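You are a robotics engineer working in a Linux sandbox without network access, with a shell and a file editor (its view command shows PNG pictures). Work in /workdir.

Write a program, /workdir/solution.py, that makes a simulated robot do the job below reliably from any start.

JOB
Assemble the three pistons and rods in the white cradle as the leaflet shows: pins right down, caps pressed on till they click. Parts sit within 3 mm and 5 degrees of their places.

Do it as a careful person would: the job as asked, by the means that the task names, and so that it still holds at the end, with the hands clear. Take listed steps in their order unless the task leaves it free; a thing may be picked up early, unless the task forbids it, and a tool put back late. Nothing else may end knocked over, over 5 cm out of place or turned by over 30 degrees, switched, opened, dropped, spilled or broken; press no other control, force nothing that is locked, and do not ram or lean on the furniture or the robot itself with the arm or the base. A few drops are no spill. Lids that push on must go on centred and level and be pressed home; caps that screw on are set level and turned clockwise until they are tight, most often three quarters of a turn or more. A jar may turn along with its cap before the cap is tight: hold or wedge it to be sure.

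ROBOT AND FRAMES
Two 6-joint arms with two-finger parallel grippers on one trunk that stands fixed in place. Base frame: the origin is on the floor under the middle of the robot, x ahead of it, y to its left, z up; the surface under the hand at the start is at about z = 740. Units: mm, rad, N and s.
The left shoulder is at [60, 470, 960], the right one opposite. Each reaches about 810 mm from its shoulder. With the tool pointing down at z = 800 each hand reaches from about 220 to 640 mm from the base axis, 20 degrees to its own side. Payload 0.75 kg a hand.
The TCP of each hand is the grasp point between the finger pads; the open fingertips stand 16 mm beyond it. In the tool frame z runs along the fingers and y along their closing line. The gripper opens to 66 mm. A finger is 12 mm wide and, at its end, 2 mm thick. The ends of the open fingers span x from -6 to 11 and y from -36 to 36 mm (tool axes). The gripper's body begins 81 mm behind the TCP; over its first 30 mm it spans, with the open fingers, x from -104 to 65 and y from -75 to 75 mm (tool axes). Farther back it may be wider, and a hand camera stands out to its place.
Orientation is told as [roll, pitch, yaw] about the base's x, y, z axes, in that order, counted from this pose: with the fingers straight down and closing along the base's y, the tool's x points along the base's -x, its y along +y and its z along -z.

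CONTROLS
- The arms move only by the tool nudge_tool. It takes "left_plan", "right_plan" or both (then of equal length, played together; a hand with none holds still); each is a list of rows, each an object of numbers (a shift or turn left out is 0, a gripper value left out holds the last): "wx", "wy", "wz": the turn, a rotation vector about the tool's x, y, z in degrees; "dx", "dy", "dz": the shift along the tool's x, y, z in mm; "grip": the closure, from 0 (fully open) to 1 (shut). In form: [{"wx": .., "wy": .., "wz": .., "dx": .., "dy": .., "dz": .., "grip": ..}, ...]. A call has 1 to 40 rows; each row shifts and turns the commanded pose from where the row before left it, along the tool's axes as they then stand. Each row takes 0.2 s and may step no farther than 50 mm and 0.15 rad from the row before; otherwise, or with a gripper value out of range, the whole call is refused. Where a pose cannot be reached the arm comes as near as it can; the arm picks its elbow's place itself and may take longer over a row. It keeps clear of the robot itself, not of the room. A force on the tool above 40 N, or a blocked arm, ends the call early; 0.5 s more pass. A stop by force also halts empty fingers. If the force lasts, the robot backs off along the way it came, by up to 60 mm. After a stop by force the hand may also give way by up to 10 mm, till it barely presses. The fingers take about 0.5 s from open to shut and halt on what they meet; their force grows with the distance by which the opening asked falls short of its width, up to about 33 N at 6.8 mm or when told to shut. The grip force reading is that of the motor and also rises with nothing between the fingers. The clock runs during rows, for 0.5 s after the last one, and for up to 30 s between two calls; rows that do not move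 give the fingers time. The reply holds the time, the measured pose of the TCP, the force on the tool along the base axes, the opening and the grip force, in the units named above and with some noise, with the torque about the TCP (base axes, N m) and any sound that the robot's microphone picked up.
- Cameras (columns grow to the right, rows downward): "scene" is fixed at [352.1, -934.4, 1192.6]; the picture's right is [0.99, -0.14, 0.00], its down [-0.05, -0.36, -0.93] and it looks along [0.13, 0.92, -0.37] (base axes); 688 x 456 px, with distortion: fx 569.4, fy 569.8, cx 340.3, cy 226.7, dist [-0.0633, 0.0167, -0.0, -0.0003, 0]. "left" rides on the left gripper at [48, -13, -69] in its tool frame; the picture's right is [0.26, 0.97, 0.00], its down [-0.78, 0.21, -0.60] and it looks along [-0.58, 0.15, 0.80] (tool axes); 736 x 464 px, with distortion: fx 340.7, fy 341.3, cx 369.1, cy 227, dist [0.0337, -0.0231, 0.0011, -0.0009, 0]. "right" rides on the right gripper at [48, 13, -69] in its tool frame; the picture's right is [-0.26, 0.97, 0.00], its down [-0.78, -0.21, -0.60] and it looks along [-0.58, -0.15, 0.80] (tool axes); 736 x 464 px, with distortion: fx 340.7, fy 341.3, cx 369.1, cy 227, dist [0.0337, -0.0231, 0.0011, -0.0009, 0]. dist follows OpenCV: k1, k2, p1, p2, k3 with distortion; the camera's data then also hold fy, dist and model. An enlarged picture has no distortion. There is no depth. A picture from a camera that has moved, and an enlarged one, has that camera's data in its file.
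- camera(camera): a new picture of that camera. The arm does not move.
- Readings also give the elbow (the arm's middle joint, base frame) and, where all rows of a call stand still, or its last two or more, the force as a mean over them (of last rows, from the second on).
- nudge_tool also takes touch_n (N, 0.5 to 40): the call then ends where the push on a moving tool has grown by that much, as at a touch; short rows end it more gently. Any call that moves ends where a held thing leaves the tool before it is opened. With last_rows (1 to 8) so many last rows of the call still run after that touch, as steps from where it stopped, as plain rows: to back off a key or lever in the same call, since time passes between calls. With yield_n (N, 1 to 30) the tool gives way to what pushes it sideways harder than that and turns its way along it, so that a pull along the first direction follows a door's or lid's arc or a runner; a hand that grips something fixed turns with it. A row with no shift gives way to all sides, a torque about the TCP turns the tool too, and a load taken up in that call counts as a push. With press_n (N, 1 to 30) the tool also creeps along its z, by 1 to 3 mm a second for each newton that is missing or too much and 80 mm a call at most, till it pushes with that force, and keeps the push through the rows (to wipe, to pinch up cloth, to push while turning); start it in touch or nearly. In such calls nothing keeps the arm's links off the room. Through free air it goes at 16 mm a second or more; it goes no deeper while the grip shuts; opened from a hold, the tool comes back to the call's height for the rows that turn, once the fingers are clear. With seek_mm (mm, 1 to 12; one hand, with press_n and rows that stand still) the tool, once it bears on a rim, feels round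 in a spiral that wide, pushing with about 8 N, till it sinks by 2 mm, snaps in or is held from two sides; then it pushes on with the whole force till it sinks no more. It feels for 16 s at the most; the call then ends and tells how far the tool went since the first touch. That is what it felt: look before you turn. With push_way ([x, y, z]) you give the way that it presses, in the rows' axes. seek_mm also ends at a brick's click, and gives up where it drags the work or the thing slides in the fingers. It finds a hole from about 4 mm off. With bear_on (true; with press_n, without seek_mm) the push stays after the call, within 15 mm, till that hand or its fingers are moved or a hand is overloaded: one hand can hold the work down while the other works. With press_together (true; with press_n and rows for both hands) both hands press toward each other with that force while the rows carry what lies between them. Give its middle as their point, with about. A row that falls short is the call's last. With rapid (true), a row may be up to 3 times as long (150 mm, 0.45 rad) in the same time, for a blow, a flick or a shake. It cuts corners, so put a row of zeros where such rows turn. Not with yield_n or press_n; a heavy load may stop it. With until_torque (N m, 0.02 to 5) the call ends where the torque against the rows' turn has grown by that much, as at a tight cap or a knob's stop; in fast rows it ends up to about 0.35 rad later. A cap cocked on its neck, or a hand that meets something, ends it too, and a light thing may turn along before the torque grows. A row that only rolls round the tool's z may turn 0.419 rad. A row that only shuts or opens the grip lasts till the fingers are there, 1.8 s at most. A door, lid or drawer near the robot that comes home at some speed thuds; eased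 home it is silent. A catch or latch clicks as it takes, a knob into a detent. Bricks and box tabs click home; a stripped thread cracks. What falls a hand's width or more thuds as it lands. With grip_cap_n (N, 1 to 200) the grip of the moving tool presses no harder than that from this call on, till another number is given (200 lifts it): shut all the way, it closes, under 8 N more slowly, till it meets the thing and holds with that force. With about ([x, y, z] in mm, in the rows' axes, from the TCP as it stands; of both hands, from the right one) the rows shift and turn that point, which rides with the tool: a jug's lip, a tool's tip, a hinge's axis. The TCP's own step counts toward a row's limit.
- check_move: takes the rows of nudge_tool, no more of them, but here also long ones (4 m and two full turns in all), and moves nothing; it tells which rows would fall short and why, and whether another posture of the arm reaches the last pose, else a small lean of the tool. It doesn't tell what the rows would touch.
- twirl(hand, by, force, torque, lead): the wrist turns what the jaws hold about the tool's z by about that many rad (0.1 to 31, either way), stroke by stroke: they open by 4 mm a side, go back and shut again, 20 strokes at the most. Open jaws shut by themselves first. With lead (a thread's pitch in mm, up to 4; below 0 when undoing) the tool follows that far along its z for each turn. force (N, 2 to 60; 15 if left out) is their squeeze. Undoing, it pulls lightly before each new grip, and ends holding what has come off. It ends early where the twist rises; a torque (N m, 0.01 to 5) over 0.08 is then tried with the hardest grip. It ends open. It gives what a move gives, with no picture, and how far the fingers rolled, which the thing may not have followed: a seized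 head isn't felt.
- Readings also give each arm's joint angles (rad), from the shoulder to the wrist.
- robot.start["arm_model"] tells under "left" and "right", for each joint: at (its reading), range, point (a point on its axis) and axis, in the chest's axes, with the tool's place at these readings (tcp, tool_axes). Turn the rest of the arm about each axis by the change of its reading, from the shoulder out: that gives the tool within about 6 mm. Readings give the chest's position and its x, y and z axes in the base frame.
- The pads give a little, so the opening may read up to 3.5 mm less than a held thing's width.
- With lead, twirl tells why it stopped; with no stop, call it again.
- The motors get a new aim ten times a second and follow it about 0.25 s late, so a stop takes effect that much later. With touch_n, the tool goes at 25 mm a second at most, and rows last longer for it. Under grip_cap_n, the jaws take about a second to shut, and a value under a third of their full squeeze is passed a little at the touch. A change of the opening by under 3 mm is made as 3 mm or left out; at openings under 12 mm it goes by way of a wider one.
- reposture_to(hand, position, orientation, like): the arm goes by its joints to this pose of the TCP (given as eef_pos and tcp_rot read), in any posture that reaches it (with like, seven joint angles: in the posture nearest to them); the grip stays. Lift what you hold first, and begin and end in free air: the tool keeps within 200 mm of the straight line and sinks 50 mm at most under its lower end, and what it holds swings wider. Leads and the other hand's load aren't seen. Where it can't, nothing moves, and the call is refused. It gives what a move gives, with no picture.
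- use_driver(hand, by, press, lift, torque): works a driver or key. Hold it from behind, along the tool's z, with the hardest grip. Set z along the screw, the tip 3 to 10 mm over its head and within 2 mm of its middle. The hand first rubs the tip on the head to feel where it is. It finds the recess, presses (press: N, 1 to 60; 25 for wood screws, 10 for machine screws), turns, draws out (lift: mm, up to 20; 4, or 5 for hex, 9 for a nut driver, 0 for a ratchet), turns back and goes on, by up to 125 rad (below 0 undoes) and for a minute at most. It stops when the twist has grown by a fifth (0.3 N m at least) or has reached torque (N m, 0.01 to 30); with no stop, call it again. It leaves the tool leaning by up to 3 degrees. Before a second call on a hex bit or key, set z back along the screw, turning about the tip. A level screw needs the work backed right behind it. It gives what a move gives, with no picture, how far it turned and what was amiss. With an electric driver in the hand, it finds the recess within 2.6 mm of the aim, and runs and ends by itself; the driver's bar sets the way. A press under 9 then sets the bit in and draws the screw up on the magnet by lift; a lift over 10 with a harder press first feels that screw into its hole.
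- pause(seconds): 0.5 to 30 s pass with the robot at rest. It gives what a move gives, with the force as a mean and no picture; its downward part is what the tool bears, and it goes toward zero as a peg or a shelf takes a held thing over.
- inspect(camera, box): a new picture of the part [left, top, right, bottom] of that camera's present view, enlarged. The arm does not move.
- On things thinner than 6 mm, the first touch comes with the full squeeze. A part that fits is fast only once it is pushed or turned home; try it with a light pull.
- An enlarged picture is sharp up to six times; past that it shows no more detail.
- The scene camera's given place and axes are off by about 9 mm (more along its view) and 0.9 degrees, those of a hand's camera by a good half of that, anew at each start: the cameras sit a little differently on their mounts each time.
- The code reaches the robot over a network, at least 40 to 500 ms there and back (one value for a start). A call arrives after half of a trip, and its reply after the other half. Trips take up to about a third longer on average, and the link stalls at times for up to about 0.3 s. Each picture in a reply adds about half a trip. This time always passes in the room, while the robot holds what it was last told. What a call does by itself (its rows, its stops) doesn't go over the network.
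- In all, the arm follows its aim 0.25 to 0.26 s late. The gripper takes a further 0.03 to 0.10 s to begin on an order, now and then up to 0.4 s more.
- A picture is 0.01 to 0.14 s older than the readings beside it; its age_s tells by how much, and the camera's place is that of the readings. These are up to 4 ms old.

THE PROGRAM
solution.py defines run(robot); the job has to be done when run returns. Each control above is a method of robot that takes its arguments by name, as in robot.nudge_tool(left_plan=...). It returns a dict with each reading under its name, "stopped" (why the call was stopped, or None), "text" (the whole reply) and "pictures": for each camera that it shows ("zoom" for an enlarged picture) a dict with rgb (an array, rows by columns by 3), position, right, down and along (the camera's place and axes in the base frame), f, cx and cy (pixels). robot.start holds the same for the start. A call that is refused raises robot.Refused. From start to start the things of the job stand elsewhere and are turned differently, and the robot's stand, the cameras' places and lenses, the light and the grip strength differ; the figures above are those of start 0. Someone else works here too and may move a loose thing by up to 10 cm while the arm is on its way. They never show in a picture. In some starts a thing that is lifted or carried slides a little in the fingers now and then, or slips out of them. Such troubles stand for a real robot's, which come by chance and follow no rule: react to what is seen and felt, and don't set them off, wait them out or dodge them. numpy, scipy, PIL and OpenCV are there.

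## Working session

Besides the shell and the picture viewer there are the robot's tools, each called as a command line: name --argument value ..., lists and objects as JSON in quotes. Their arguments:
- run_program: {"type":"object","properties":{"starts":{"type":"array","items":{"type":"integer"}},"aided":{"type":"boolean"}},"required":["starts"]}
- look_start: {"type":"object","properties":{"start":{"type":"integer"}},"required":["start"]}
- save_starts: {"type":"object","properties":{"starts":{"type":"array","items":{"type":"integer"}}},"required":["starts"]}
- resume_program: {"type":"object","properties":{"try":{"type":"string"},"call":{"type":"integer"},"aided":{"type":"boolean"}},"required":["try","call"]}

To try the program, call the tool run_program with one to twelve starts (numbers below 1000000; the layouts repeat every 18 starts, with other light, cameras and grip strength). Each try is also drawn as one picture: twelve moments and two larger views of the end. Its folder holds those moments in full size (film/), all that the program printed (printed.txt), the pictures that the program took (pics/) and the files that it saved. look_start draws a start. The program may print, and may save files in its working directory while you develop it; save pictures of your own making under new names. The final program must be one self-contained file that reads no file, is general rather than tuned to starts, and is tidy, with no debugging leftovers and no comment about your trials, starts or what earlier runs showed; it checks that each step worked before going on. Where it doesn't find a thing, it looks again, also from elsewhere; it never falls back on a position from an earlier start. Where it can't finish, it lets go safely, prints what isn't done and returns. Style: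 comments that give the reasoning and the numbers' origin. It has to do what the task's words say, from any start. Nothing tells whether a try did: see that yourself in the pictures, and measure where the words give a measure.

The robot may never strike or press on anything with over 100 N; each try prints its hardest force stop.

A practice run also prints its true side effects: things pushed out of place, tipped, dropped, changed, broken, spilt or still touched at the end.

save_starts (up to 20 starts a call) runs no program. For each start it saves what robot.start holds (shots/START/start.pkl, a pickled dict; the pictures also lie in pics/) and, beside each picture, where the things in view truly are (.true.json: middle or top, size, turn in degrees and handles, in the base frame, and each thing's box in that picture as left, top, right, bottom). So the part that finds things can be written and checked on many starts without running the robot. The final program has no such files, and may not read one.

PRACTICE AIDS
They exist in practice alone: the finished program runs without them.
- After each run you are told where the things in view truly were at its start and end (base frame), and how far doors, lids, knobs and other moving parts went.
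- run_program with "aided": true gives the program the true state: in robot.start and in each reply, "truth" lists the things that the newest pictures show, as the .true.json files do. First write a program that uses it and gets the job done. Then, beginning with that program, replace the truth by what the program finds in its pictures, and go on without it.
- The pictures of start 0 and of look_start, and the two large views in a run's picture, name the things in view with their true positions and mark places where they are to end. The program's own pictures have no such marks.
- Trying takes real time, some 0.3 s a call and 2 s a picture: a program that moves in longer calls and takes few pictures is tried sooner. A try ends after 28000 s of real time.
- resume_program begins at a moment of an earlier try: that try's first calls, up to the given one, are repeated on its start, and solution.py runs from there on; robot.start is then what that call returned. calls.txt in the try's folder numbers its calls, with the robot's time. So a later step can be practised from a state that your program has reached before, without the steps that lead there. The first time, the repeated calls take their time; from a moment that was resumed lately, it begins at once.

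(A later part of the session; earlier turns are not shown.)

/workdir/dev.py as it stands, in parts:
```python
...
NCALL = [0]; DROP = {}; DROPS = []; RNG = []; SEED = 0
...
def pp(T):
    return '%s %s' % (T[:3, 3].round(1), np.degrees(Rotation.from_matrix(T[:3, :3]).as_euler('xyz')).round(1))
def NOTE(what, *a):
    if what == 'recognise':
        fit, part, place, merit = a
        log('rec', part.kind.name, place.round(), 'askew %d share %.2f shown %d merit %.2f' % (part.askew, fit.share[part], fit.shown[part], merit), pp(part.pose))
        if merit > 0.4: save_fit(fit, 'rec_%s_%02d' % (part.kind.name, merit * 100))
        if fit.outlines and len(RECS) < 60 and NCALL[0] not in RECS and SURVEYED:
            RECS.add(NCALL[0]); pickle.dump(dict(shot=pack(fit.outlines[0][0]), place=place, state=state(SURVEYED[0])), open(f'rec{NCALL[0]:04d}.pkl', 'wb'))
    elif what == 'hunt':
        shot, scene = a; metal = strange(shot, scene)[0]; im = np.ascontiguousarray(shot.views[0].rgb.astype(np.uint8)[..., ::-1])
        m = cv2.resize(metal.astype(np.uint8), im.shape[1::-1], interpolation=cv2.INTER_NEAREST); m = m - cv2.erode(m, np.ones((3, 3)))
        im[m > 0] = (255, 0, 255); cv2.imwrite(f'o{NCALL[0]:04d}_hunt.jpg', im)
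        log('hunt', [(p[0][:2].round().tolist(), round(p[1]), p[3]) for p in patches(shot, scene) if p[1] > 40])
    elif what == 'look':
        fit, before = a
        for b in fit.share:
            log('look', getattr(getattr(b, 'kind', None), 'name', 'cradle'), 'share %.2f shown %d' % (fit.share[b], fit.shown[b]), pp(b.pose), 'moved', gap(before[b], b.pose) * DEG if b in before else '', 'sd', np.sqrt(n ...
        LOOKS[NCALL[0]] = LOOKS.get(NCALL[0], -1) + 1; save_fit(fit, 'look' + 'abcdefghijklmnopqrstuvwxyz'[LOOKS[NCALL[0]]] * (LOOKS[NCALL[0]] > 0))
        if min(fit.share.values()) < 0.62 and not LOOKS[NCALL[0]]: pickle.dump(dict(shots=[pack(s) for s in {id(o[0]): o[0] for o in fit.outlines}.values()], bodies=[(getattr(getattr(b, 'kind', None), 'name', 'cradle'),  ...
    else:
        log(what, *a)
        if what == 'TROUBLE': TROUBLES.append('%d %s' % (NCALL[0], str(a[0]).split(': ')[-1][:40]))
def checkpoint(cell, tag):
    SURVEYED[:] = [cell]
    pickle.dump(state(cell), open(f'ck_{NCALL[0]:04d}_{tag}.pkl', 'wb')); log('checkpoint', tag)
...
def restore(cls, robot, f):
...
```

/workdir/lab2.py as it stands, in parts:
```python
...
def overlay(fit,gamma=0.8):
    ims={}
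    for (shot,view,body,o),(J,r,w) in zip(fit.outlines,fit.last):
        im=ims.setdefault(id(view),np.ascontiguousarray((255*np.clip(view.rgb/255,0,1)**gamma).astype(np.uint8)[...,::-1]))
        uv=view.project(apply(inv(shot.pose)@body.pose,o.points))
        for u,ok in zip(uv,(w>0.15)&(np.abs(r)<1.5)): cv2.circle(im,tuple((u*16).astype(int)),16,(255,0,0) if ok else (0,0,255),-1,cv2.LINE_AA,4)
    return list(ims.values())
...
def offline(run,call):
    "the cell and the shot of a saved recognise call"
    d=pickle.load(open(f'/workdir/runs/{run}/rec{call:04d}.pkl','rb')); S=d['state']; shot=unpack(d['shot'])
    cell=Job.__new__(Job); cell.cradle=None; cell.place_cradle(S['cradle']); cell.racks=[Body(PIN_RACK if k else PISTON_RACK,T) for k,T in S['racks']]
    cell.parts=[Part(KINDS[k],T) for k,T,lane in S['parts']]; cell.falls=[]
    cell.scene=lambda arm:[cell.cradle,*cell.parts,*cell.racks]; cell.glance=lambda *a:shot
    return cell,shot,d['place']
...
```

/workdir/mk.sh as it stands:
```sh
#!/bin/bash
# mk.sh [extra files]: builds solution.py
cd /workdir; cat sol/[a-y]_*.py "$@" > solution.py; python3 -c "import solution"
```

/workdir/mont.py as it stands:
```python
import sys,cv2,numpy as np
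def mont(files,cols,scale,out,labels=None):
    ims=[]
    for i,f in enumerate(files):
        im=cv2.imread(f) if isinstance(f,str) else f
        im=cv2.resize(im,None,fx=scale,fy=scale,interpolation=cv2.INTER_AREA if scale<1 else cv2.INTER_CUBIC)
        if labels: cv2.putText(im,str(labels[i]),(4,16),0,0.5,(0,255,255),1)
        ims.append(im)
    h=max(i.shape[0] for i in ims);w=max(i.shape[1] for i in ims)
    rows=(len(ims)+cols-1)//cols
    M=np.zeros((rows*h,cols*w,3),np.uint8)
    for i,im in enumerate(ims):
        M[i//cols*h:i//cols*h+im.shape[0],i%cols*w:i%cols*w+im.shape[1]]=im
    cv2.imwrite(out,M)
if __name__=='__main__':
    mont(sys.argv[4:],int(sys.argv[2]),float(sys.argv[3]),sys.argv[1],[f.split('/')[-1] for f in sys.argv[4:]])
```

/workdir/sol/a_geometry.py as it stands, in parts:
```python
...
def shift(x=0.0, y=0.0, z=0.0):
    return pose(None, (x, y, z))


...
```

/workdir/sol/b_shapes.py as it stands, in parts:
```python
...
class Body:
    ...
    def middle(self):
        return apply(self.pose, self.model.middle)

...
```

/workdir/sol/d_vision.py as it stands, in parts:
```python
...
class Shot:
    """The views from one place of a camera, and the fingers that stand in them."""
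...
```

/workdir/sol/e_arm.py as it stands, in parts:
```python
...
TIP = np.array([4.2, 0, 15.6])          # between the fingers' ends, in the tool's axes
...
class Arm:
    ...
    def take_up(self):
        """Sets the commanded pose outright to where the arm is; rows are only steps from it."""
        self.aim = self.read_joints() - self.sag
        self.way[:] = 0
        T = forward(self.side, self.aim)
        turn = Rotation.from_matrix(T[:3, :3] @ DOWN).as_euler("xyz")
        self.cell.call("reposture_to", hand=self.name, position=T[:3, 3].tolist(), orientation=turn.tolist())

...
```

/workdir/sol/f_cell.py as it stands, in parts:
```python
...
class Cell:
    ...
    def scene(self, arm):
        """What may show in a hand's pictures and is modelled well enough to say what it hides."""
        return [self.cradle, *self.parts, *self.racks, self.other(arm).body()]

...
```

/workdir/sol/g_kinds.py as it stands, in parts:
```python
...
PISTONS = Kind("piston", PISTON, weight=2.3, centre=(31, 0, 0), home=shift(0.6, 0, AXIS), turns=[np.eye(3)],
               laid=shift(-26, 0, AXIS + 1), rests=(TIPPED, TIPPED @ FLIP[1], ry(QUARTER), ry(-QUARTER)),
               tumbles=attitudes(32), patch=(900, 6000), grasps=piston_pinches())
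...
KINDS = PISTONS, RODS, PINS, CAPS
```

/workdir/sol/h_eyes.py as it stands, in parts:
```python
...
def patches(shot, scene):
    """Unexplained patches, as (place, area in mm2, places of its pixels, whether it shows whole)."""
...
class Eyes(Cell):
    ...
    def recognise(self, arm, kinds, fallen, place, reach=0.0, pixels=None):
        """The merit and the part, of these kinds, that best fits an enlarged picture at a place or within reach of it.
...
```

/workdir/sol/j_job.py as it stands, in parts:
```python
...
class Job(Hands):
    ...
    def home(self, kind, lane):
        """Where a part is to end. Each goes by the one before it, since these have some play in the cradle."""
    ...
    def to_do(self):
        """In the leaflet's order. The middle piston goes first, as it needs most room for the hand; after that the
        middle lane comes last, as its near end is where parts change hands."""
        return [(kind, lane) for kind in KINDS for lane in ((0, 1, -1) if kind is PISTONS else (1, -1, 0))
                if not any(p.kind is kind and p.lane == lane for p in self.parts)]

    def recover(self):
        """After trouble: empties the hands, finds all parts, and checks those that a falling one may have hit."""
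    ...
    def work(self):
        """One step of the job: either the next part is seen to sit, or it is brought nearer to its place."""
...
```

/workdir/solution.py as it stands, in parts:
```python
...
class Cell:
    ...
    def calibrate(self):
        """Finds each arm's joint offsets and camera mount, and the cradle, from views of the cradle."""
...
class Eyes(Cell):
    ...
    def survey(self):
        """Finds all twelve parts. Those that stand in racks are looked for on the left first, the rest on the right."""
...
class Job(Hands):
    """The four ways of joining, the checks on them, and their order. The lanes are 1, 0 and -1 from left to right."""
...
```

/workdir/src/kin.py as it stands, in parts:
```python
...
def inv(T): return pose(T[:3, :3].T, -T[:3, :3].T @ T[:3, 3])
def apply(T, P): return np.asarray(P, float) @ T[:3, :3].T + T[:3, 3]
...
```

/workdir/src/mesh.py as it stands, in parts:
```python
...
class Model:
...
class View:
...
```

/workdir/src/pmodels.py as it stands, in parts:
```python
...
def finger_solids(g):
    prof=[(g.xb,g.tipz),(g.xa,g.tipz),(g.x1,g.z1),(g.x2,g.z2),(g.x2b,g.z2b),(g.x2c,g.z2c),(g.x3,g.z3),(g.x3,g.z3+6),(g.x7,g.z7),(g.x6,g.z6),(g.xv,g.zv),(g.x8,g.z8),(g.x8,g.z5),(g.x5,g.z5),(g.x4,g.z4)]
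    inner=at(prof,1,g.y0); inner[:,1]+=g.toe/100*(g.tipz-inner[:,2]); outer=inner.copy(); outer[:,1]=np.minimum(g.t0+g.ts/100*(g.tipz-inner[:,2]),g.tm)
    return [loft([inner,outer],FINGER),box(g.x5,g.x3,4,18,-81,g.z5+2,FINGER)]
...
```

run_program --starts '[190,191,192,193,194,195,196,197,198,199,200,201]'

```text
start 190: the program ran to its end; ended at 3811 s after 1067 calls; force stops 0; side effects: none; picture: runs/063_start190/film.png
truly, at the start (base frame, mm): piston middle [578.0, 402.0, 779.0], turned -84.0 degrees; connecting rod middle [607.0, -187.0, 748.0], turned -84.0 degrees; gudgeon pin middle [451.0, 328.0, 763.0], turned -84.0 degrees; piston middle [587.0, 313.0, 779.0], turned -84.0 degrees; connecting rod middle [676.0, -263.0, 748.0], turned -75.0 degrees; gudgeon pin middle [455.0, 280.0, 763.0], turned -84.0 degrees; piston middle [595.0, 223.0, 779.0], turned -84.0 degrees; connecting rod middle [633.0, -403.0, 748.0], turned -120.0 degrees; gudgeon pin middle [460.0, 232.0, 763.0], turned -84.0 degrees; big-end cap middle [394.0, -94.0, 748.0], turned -74.0 degrees; big-end cap middle [437.0, -275.0, 748.0], turned -59.0 degrees; big-end cap middle [501.0, -288.0, 748.0], turned -55.0 degrees
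truly, at the end (base frame, mm): piston middle [578.0, 402.0, 779.0], turned -84.0 degrees; connecting rod middle [607.0, -187.0, 748.0], turned -84.0 degrees; gudgeon pin middle [451.0, 328.0, 763.0], turned -84.0 degrees; piston middle [613.0, 270.0, 786.0], turned -124.0 degrees; connecting rod middle [676.0, -263.0, 748.0], turned -75.0 degrees; gudgeon pin middle [455.0, 280.0, 763.0], turned -84.0 degrees; piston middle [636.0, 15.0, 779.0], turned -85.0 degrees; connecting rod middle [633.0, -403.0, 748.0], turned -120.0 degrees; gudgeon pin middle [460.0, 232.0, 763.0], turned -84.0 degrees; big-end cap middle [394.0, -94.0, 748.0], turned -74.0 degrees; big-end cap middle [437.0, -275.0, 748.0], turned -59.0 degrees; big-end cap middle [501.0, -288.0, 748.0], turned -55.0 degrees
Stopped: gave up on a piston: the piston is not where it was.
Not done: left piston, right piston, left rod, right rod, middle rod, left pin, right pin, middle pin, left cap, right cap, middle cap.

start 191: the program ran to its end; ended at 1603 s after 1046 calls; force stops 0; side effects: none; picture: runs/063_start191/film.png
truly, at the start (base frame, mm): piston middle [627.0, 345.0, 779.0], turned -90.0 degrees; connecting rod middle [674.0, -246.0, 748.0], turned -80.0 degrees; gudgeon pin middle [492.0, 284.0, 763.0], turned -90.0 degrees; piston middle [626.0, 255.0, 779.0], turned -90.0 degrees; connecting rod middle [595.0, -348.0, 748.0], turned -87.0 degrees; gudgeon pin middle [492.0, 236.0, 763.0], turned -90.0 degrees; piston middle [625.0, 165.0, 779.0], turned -90.0 degrees; connecting rod middle [582.0, -432.0, 748.0], turned -87.0 degrees; gudgeon pin middle [491.0, 188.0, 763.0], turned -90.0 degrees; big-end cap middle [411.0, -244.0, 748.0], turned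 -78.0 degrees; big-end cap middle [418.0, -361.0, 748.0], turned -67.0 degrees; big-end cap middle [468.0, -465.0, 748.0], turned -71.0 degrees
truly, at the end (base frame, mm): piston middle [644.0, -134.0, 779.0], turned -90.0 degrees; connecting rod middle [584.0, 45.0, 778.0], turned -90.0 degrees; gudgeon pin middle [641.0, -46.0, 780.0], turned -43.0 degrees; piston middle [645.0, 46.0, 779.0], turned -90.0 degrees; connecting rod middle [583.0, -134.0, 778.0], turned -91.0 degrees; gudgeon pin middle [640.0, -134.0, 780.0], turned 175.0 degrees; piston middle [644.0, -46.0, 779.0], turned -91.0 degrees; connecting rod middle [583.0, -44.0, 778.0], turned -92.0 degrees; gudgeon pin middle [642.0, 46.0, 780.0], turned 11.0 degrees; big-end cap middle [525.0, 45.0, 779.0], turned -90.0 degrees; big-end cap middle [524.0, -133.0, 779.0], turned -91.0 degrees; big-end cap middle [524.0, -43.0, 779.0], turned -92.0 degrees
All twelve parts were seen to sit, and each cap clicked.

start 192: the program ran to its end; ended at 1614 s after 955 calls; force stops 0; side effects: none; picture: runs/063_start192/film.png
truly, at the start (base frame, mm): piston middle [585.0, 408.0, 779.0], turned -85.0 degrees; connecting rod middle [662.0, -161.0, 748.0], turned -82.0 degrees; gudgeon pin middle [457.0, 334.0, 763.0], turned -85.0 degrees; piston middle [592.0, 318.0, 779.0], turned -85.0 degrees; connecting rod middle [684.0, -266.0, 748.0], turned -108.0 degrees; gudgeon pin middle [461.0, 287.0, 763.0], turned -85.0 degrees; piston middle [600.0, 228.0, 779.0], turned -85.0 degrees; connecting rod middle [645.0, -391.0, 748.0], turned -105.0 degrees; gudgeon pin middle [465.0, 239.0, 763.0], turned -85.0 degrees; big-end cap middle [553.0, -199.0, 748.0], turned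 -68.0 degrees; big-end cap middle [474.0, -304.0, 748.0], turned -76.0 degrees; big-end cap middle [523.0, -299.0, 748.0], turned -91.0 degrees
truly, at the end (base frame, mm): piston middle [647.0, -68.0, 779.0], turned -85.0 degrees; connecting rod middle [571.0, 105.0, 778.0], turned -85.0 degrees; gudgeon pin middle [635.0, 20.0, 780.0], turned -164.0 degrees; piston middle [631.0, 110.0, 779.0], turned -85.0 degrees; connecting rod middle [586.0, -73.0, 778.0], turned -85.0 degrees; gudgeon pin middle [643.0, -69.0, 780.0], turned 174.0 degrees; piston middle [639.0, 21.0, 779.0], turned -85.0 degrees; connecting rod middle [578.0, 16.0, 778.0], turned -86.0 degrees; gudgeon pin middle [628.0, 110.0, 780.0], turned 11.0 degrees; big-end cap middle [512.0, 99.0, 779.0], turned -85.0 degrees; big-end cap middle [519.0, 11.0, 779.0], turned -86.0 degrees; big-end cap middle [527.0, -78.0, 779.0], turned -85.0 degrees
All twelve parts were seen to sit, and each cap clicked.

start 193: the program ran to its end; ended at 1220 s after 910 calls; force stops 0; side effects: none; picture: runs/063_start193/film.png
truly, at the start (base frame, mm): piston middle [612.0, 366.0, 779.0], turned -89.0 degrees; connecting rod middle [597.0, -229.0, 748.0], turned -85.0 degrees; gudgeon pin middle [479.0, 301.0, 763.0], turned -89.0 degrees; piston middle [614.0, 276.0, 779.0], turned -89.0 degrees; connecting rod middle [676.0, -323.0, 748.0], turned -86.0 degrees; gudgeon pin middle [480.0, 253.0, 763.0], turned -89.0 degrees; piston middle [616.0, 186.0, 779.0], turned -89.0 degrees; connecting rod middle [614.0, -449.0, 748.0], turned -99.0 degrees; gudgeon pin middle [482.0, 205.0, 763.0], turned -89.0 degrees; big-end cap middle [381.0, -124.0, 748.0], turned -127.0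 degrees; big-end cap middle [488.0, -273.0, 748.0], turned -97.0 degrees; big-end cap middle [543.0, -319.0, 748.0], turned -93.0 degrees
truly, at the end (base frame, mm): piston middle [644.0, -113.0, 779.0], turned -89.0 degrees; connecting rod middle [579.0, 64.0, 778.0], turned -88.0 degrees; gudgeon pin middle [638.0, -22.0, 780.0], turned -56.0 degrees; piston middle [640.0, 66.0, 779.0], turned -89.0 degrees; connecting rod middle [583.0, -114.0, 778.0], turned -89.0 degrees; gudgeon pin middle [641.0, -113.0, 780.0], turned -77.0 degrees; piston middle [642.0, -23.0, 779.0], turned -89.0 degrees; connecting rod middle [581.0, -24.0, 778.0], turned -88.0 degrees; gudgeon pin middle [636.0, 66.0, 780.0], turned -145.0 degrees; big-end cap middle [520.0, 63.0, 779.0], turned -88.0 degrees; big-end cap middle [524.0, -115.0, 779.0], turned -89.0 degrees; big-end cap middle [522.0, -25.0, 779.0], turned -88.0 degrees
All twelve parts were seen to sit, and each cap clicked.

start 194: the program ran to its end; ended at 1105 s after 953 calls; force stops 0; side effects: none; picture: runs/063_start194/film.png
truly, at the start (base frame, mm): piston middle [583.0, 379.0, 779.0], turned -85.0 degrees; connecting rod middle [632.0, -219.0, 748.0], turned -97.0 degrees; gudgeon pin middle [455.0, 306.0, 763.0], turned -85.0 degrees; piston middle [590.0, 290.0, 779.0], turned -85.0 degrees; connecting rod middle [676.0, -319.0, 748.0], turned -86.0 degrees; gudgeon pin middle [459.0, 259.0, 763.0], turned -85.0 degrees; piston middle [598.0, 200.0, 779.0], turned -85.0 degrees; connecting rod middle [656.0, -439.0, 748.0], turned -78.0 degrees; gudgeon pin middle [463.0, 211.0, 763.0], turned -85.0 degrees; big-end cap middle [383.0, -195.0, 748.0], turned -83.0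 degrees; big-end cap middle [424.0, -272.0, 748.0], turned -101.0 degrees; big-end cap middle [503.0, -342.0, 748.0], turned -53.0 degrees
truly, at the end (base frame, mm): piston middle [644.0, -97.0, 779.0], turned -85.0 degrees; connecting rod middle [568.0, 77.0, 779.0], turned -84.0 degrees; gudgeon pin middle [633.0, -7.0, 780.0], turned -147.0 degrees; piston middle [629.0, 83.0, 779.0], turned -85.0 degrees; connecting rod middle [583.0, -103.0, 778.0], turned -85.0 degrees; gudgeon pin middle [640.0, -97.0, 780.0], turned 172.0 degrees; piston middle [636.0, -7.0, 779.0], turned -85.0 degrees; connecting rod middle [576.0, -12.0, 778.0], turned -85.0 degrees; gudgeon pin middle [625.0, 83.0, 780.0], turned -119.0 degrees; big-end cap middle [509.0, 71.0, 779.0], turned -84.0 degrees; big-end cap middle [524.0, -108.0, 779.0], turned -85.0 degrees; big-end cap middle [517.0, -17.0, 779.0], turned -85.0 degrees
All twelve parts were seen to sit, and each cap clicked.

start 195: the program ran to its end; ended at 1430 s after 998 calls; force stops 0; side effects: none; picture: runs/063_start195/film.png
truly, at the start (base frame, mm): piston middle [585.0, 372.0, 779.0], turned -87.0 degrees; connecting rod middle [609.0, -229.0, 748.0], turned -96.0 degrees; gudgeon pin middle [454.0, 303.0, 763.0], turned -87.0 degrees; piston middle [590.0, 282.0, 779.0], turned -87.0 degrees; connecting rod middle [593.0, -315.0, 748.0], turned -87.0 degrees; gudgeon pin middle [457.0, 255.0, 763.0], turned -87.0 degrees; piston middle [595.0, 192.0, 779.0], turned -87.0 degrees; connecting rod middle [628.0, -399.0, 748.0], turned -89.0 degrees; gudgeon pin middle [460.0, 207.0, 763.0], turned -87.0 degrees; big-end cap middle [495.0, -245.0, 748.0], turned -89.0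 degrees; big-end cap middle [415.0, -222.0, 748.0], turned -101.0 degrees; big-end cap middle [429.0, -345.0, 748.0], turned -93.0 degrees
truly, at the end (base frame, mm): piston middle [632.0, -105.0, 779.0], turned -87.0 degrees; connecting rod middle [561.0, 71.0, 778.0], turned -87.0 degrees; gudgeon pin middle [623.0, -15.0, 780.0], turned -163.0 degrees; piston middle [622.0, 73.0, 779.0], turned -87.0 degrees; connecting rod middle [571.0, -109.0, 778.0], turned -87.0 degrees; gudgeon pin middle [628.0, -105.0, 780.0], turned -71.0 degrees; piston middle [627.0, -15.0, 779.0], turned -87.0 degrees; connecting rod middle [566.0, -19.0, 778.0], turned -87.0 degrees; gudgeon pin middle [619.0, 73.0, 780.0], turned 15.0 degrees; big-end cap middle [512.0, -112.0, 779.0], turned -87.0 degrees; big-end cap middle [502.0, 68.0, 779.0], turned -87.0 degrees; big-end cap middle [507.0, -22.0, 779.0], turned -87.0 degrees
All twelve parts were seen to sit, and each cap clicked.

start 196: the program ran to its end; ended at 1306 s after 917 calls; force stops 0; side effects: none; picture: runs/063_start196/film.png
truly, at the start (base frame, mm): piston middle [618.0, 361.0, 779.0], turned -90.0 degrees; connecting rod middle [669.0, -225.0, 748.0], turned -82.0 degrees; gudgeon pin middle [485.0, 298.0, 763.0], turned -90.0 degrees; piston middle [619.0, 271.0, 779.0], turned -90.0 degrees; connecting rod middle [593.0, -321.0, 748.0], turned -90.0 degrees; gudgeon pin middle [485.0, 250.0, 763.0], turned -90.0 degrees; piston middle [620.0, 181.0, 779.0], turned -90.0 degrees; connecting rod middle [637.0, -424.0, 748.0], turned -95.0 degrees; gudgeon pin middle [486.0, 202.0, 763.0], turned -90.0 degrees; big-end cap middle [343.0, -103.0, 748.0], turned -122.0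 degrees; big-end cap middle [402.0, -197.0, 748.0], turned -113.0 degrees; big-end cap middle [477.0, -424.0, 748.0], turned -107.0 degrees
truly, at the end (base frame, mm): piston middle [643.0, -118.0, 779.0], turned -90.0 degrees; connecting rod middle [581.0, 61.0, 778.0], turned -88.0 degrees; gudgeon pin middle [639.0, -28.0, 780.0], turned -167.0 degrees; piston middle [642.0, 63.0, 779.0], turned -90.0 degrees; connecting rod middle [582.0, -118.0, 778.0], turned -90.0 degrees; gudgeon pin middle [639.0, -118.0, 780.0], turned 169.0 degrees; piston middle [642.0, -28.0, 779.0], turned -90.0 degrees; connecting rod middle [581.0, -28.0, 778.0], turned -90.0 degrees; gudgeon pin middle [638.0, 63.0, 780.0], turned -124.0 degrees; big-end cap middle [522.0, 60.0, 779.0], turned -88.0 degrees; big-end cap middle [523.0, -118.0, 779.0], turned -90.0 degrees; big-end cap middle [522.0, -28.0, 779.0], turned -90.0 degrees
All twelve parts were seen to sit, and each cap clicked.

start 197: the program ran to its end; ended at 1573 s after 997 calls; force stops 0; side effects: none; picture: runs/063_start197/film.png
truly, at the start (base frame, mm): piston middle [608.0, 349.0, 779.0], turned -90.0 degrees; connecting rod middle [641.0, -240.0, 748.0], turned -71.0 degrees; gudgeon pin middle [474.0, 287.0, 763.0], turned -90.0 degrees; piston middle [608.0, 259.0, 779.0], turned -90.0 degrees; connecting rod middle [594.0, -349.0, 748.0], turned -84.0 degrees; gudgeon pin middle [474.0, 239.0, 763.0], turned -90.0 degrees; piston middle [608.0, 169.0, 779.0], turned -90.0 degrees; connecting rod middle [693.0, -456.0, 748.0], turned -79.0 degrees; gudgeon pin middle [474.0, 191.0, 763.0], turned -90.0 degrees; big-end cap middle [388.0, -219.0, 748.0], turned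 -63.0 degrees; big-end cap middle [462.0, -297.0, 748.0], turned -117.0 degrees; big-end cap middle [387.0, -372.0, 748.0], turned -81.0 degrees
truly, at the end (base frame, mm): piston middle [629.0, -131.0, 779.0], turned -90.0 degrees; connecting rod middle [568.0, 48.0, 778.0], turned -90.0 degrees; gudgeon pin middle [626.0, -41.0, 780.0], turned -142.0 degrees; piston middle [629.0, 49.0, 779.0], turned -90.0 degrees; connecting rod middle [568.0, -131.0, 778.0], turned -91.0 degrees; gudgeon pin middle [626.0, -131.0, 780.0], turned -56.0 degrees; piston middle [629.0, -40.0, 779.0], turned -90.0 degrees; connecting rod middle [568.0, -40.0, 778.0], turned -90.0 degrees; gudgeon pin middle [626.0, 48.0, 780.0], turned -147.0 degrees; big-end cap middle [509.0, 48.0, 779.0], turned -90.0 degrees; big-end cap middle [509.0, -130.0, 779.0], turned -91.0 degrees; big-end cap middle [509.0, -40.0, 779.0], turned -90.0 degrees
All twelve parts were seen to sit, and each cap clicked.

start 198: the program ran to its end; ended at 1085 s after 888 calls; force stops 0; side effects: none; picture: runs/063_start198/film.png
truly, at the start (base frame, mm): piston middle [571.0, 422.0, 779.0], turned -83.0 degrees; connecting rod middle [641.0, -169.0, 748.0], turned -83.0 degrees; gudgeon pin middle [445.0, 344.0, 763.0], turned -83.0 degrees; piston middle [582.0, 332.0, 779.0], turned -83.0 degrees; connecting rod middle [696.0, -252.0, 748.0], turned -97.0 degrees; gudgeon pin middle [451.0, 296.0, 763.0], turned -83.0 degrees; piston middle [593.0, 243.0, 779.0], turned -83.0 degrees; connecting rod middle [640.0, -374.0, 748.0], turned -62.0 degrees; gudgeon pin middle [457.0, 249.0, 763.0], turned -83.0 degrees; big-end cap middle [388.0, -166.0, 748.0], turned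 -94.0 degrees; big-end cap middle [579.0, -249.0, 748.0], turned -90.0 degrees; big-end cap middle [518.0, -374.0, 748.0], turned -107.0 degrees
truly, at the end (base frame, mm): piston middle [650.0, -52.0, 779.0], turned -83.0 degrees; connecting rod middle [567.0, 120.0, 778.0], turned -83.0 degrees; gudgeon pin middle [635.0, 37.0, 780.0], turned -160.0 degrees; piston middle [628.0, 127.0, 779.0], turned -83.0 degrees; connecting rod middle [589.0, -60.0, 778.0], turned -82.0 degrees; gudgeon pin middle [646.0, -52.0, 780.0], turned 174.0 degrees; piston middle [639.0, 37.0, 779.0], turned -83.0 degrees; connecting rod middle [578.0, 30.0, 778.0], turned -82.0 degrees; gudgeon pin middle [624.0, 127.0, 780.0], turned 22.0 degrees; big-end cap middle [509.0, 113.0, 779.0], turned -83.0 degrees; big-end cap middle [531.0, -68.0, 779.0], turned -82.0 degrees; big-end cap middle [520.0, 22.0, 779.0], turned -82.0 degrees
All twelve parts were seen to sit, and each cap clicked.

start 199: the program ran to its end; ended at 1216 s after 996 calls; force stops 0; side effects: none; picture: runs/063_start199/film.png
truly, at the start (base frame, mm): piston middle [609.0, 351.0, 779.0], turned -89.0 degrees; connecting rod middle [646.0, -235.0, 748.0], turned -85.0 degrees; gudgeon pin middle [476.0, 286.0, 763.0], turned -89.0 degrees; piston middle [611.0, 261.0, 779.0], turned -89.0 degrees; connecting rod middle [598.0, -333.0, 748.0], turned -97.0 degrees; gudgeon pin middle [477.0, 238.0, 763.0], turned -89.0 degrees; piston middle [613.0, 171.0, 779.0], turned -89.0 degrees; connecting rod middle [584.0, -414.0, 748.0], turned -89.0 degrees; gudgeon pin middle [479.0, 190.0, 763.0], turned -89.0 degrees; big-end cap middle [453.0, -233.0, 748.0], turned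 -110.0 degrees; big-end cap middle [529.0, -244.0, 748.0], turned -100.0 degrees; big-end cap middle [374.0, -412.0, 748.0], turned -72.0 degrees
truly, at the end (base frame, mm): piston middle [642.0, -128.0, 779.0], turned -89.0 degrees; connecting rod middle [576.0, 49.0, 778.0], turned -89.0 degrees; gudgeon pin middle [636.0, -37.0, 780.0], turned 16.0 degrees; piston middle [637.0, 51.0, 779.0], turned -89.0 degrees; connecting rod middle [581.0, -129.0, 778.0], turned -89.0 degrees; gudgeon pin middle [638.0, -128.0, 780.0], turned 40.0 degrees; piston middle [640.0, -37.0, 779.0], turned -89.0 degrees; connecting rod middle [579.0, -39.0, 778.0], turned -88.0 degrees; gudgeon pin middle [634.0, 51.0, 780.0], turned -145.0 degrees; big-end cap middle [517.0, 48.0, 779.0], turned -89.0 degrees; big-end cap middle [522.0, -130.0, 779.0], turned -89.0 degrees; big-end cap middle [519.0, -40.0, 779.0], turned -88.0 degrees
All twelve parts were seen to sit, and each cap clicked.

start 200: the program ran to its end; ended at 1347 s after 959 calls; force stops 0; side effects: none; picture: runs/063_start200/film.png
truly, at the start (base frame, mm): piston middle [603.0, 352.0, 779.0], turned -88.0 degrees; connecting rod middle [605.0, -254.0, 748.0], turned -88.0 degrees; gudgeon pin middle [472.0, 286.0, 763.0], turned -88.0 degrees; piston middle [607.0, 262.0, 779.0], turned -88.0 degrees; connecting rod middle [659.0, -333.0, 748.0], turned -79.0 degrees; gudgeon pin middle [473.0, 238.0, 763.0], turned -88.0 degrees; piston middle [610.0, 172.0, 779.0], turned -88.0 degrees; connecting rod middle [696.0, -438.0, 748.0], turned -106.0 degrees; gudgeon pin middle [475.0, 190.0, 763.0], turned -88.0 degrees; big-end cap middle [430.0, -273.0, 748.0], turned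 -82.0 degrees; big-end cap middle [376.0, -311.0, 748.0], turned -72.0 degrees; big-end cap middle [546.0, -431.0, 748.0], turned -92.0 degrees
truly, at the end (base frame, mm): piston middle [641.0, -126.0, 779.0], turned -88.0 degrees; connecting rod middle [574.0, 51.0, 778.0], turned -87.0 degrees; gudgeon pin middle [634.0, -38.0, 780.0], turned 36.0 degrees; piston middle [635.0, 54.0, 779.0], turned -88.0 degrees; connecting rod middle [580.0, -128.0, 778.0], turned -88.0 degrees; gudgeon pin middle [637.0, -126.0, 780.0], turned -33.0 degrees; piston middle [638.0, -38.0, 779.0], turned -88.0 degrees; connecting rod middle [577.0, -39.0, 778.0], turned -89.0 degrees; gudgeon pin middle [631.0, 54.0, 780.0], turned -130.0 degrees; big-end cap middle [515.0, 48.0, 779.0], turned -87.0 degrees; big-end cap middle [521.0, -130.0, 779.0], turned -88.0 degrees; big-end cap middle [518.0, -40.0, 779.0], turned -89.0 degrees
All twelve parts were seen to sit, and each cap clicked.

start 201: the program ran to its end; ended at 1083 s after 943 calls; force stops 0; side effects: none; picture: runs/063_start201/film.png
truly, at the start (base frame, mm): piston middle [580.0, 373.0, 779.0], turned -86.0 degrees; connecting rod middle [625.0, -225.0, 748.0], turned -92.0 degrees; gudgeon pin middle [452.0, 301.0, 763.0], turned -86.0 degrees; piston middle [587.0, 283.0, 779.0], turned -86.0 degrees; connecting rod middle [678.0, -309.0, 748.0], turned -85.0 degrees; gudgeon pin middle [455.0, 253.0, 763.0], turned -86.0 degrees; piston middle [594.0, 193.0, 779.0], turned -86.0 degrees; connecting rod middle [671.0, -435.0, 748.0], turned -83.0 degrees; gudgeon pin middle [459.0, 205.0, 763.0], turned -86.0 degrees; big-end cap middle [474.0, -212.0, 748.0], turned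 -97.0 degrees; big-end cap middle [411.0, -297.0, 748.0], turned -93.0 degrees; big-end cap middle [531.0, -323.0, 748.0], turned -67.0 degrees
truly, at the end (base frame, mm): piston middle [638.0, -103.0, 779.0], turned -86.0 degrees; connecting rod middle [564.0, 70.0, 778.0], turned -85.0 degrees; gudgeon pin middle [628.0, -14.0, 780.0], turned -52.0 degrees; piston middle [624.0, 76.0, 779.0], turned -86.0 degrees; connecting rod middle [577.0, -109.0, 778.0], turned -85.0 degrees; gudgeon pin middle [635.0, -104.0, 780.0], turned -75.0 degrees; piston middle [631.0, -13.0, 779.0], turned -86.0 degrees; connecting rod middle [570.0, -18.0, 778.0], turned -85.0 degrees; gudgeon pin middle [621.0, 76.0, 780.0], turned -124.0 degrees; big-end cap middle [505.0, 65.0, 779.0], turned -85.0 degrees; big-end cap middle [519.0, -114.0, 779.0], turned -85.0 degrees; big-end cap middle [512.0, -23.0, 779.0], turned -85.0 degrees
All twelve parts were seen to sit, and each cap clicked.
```

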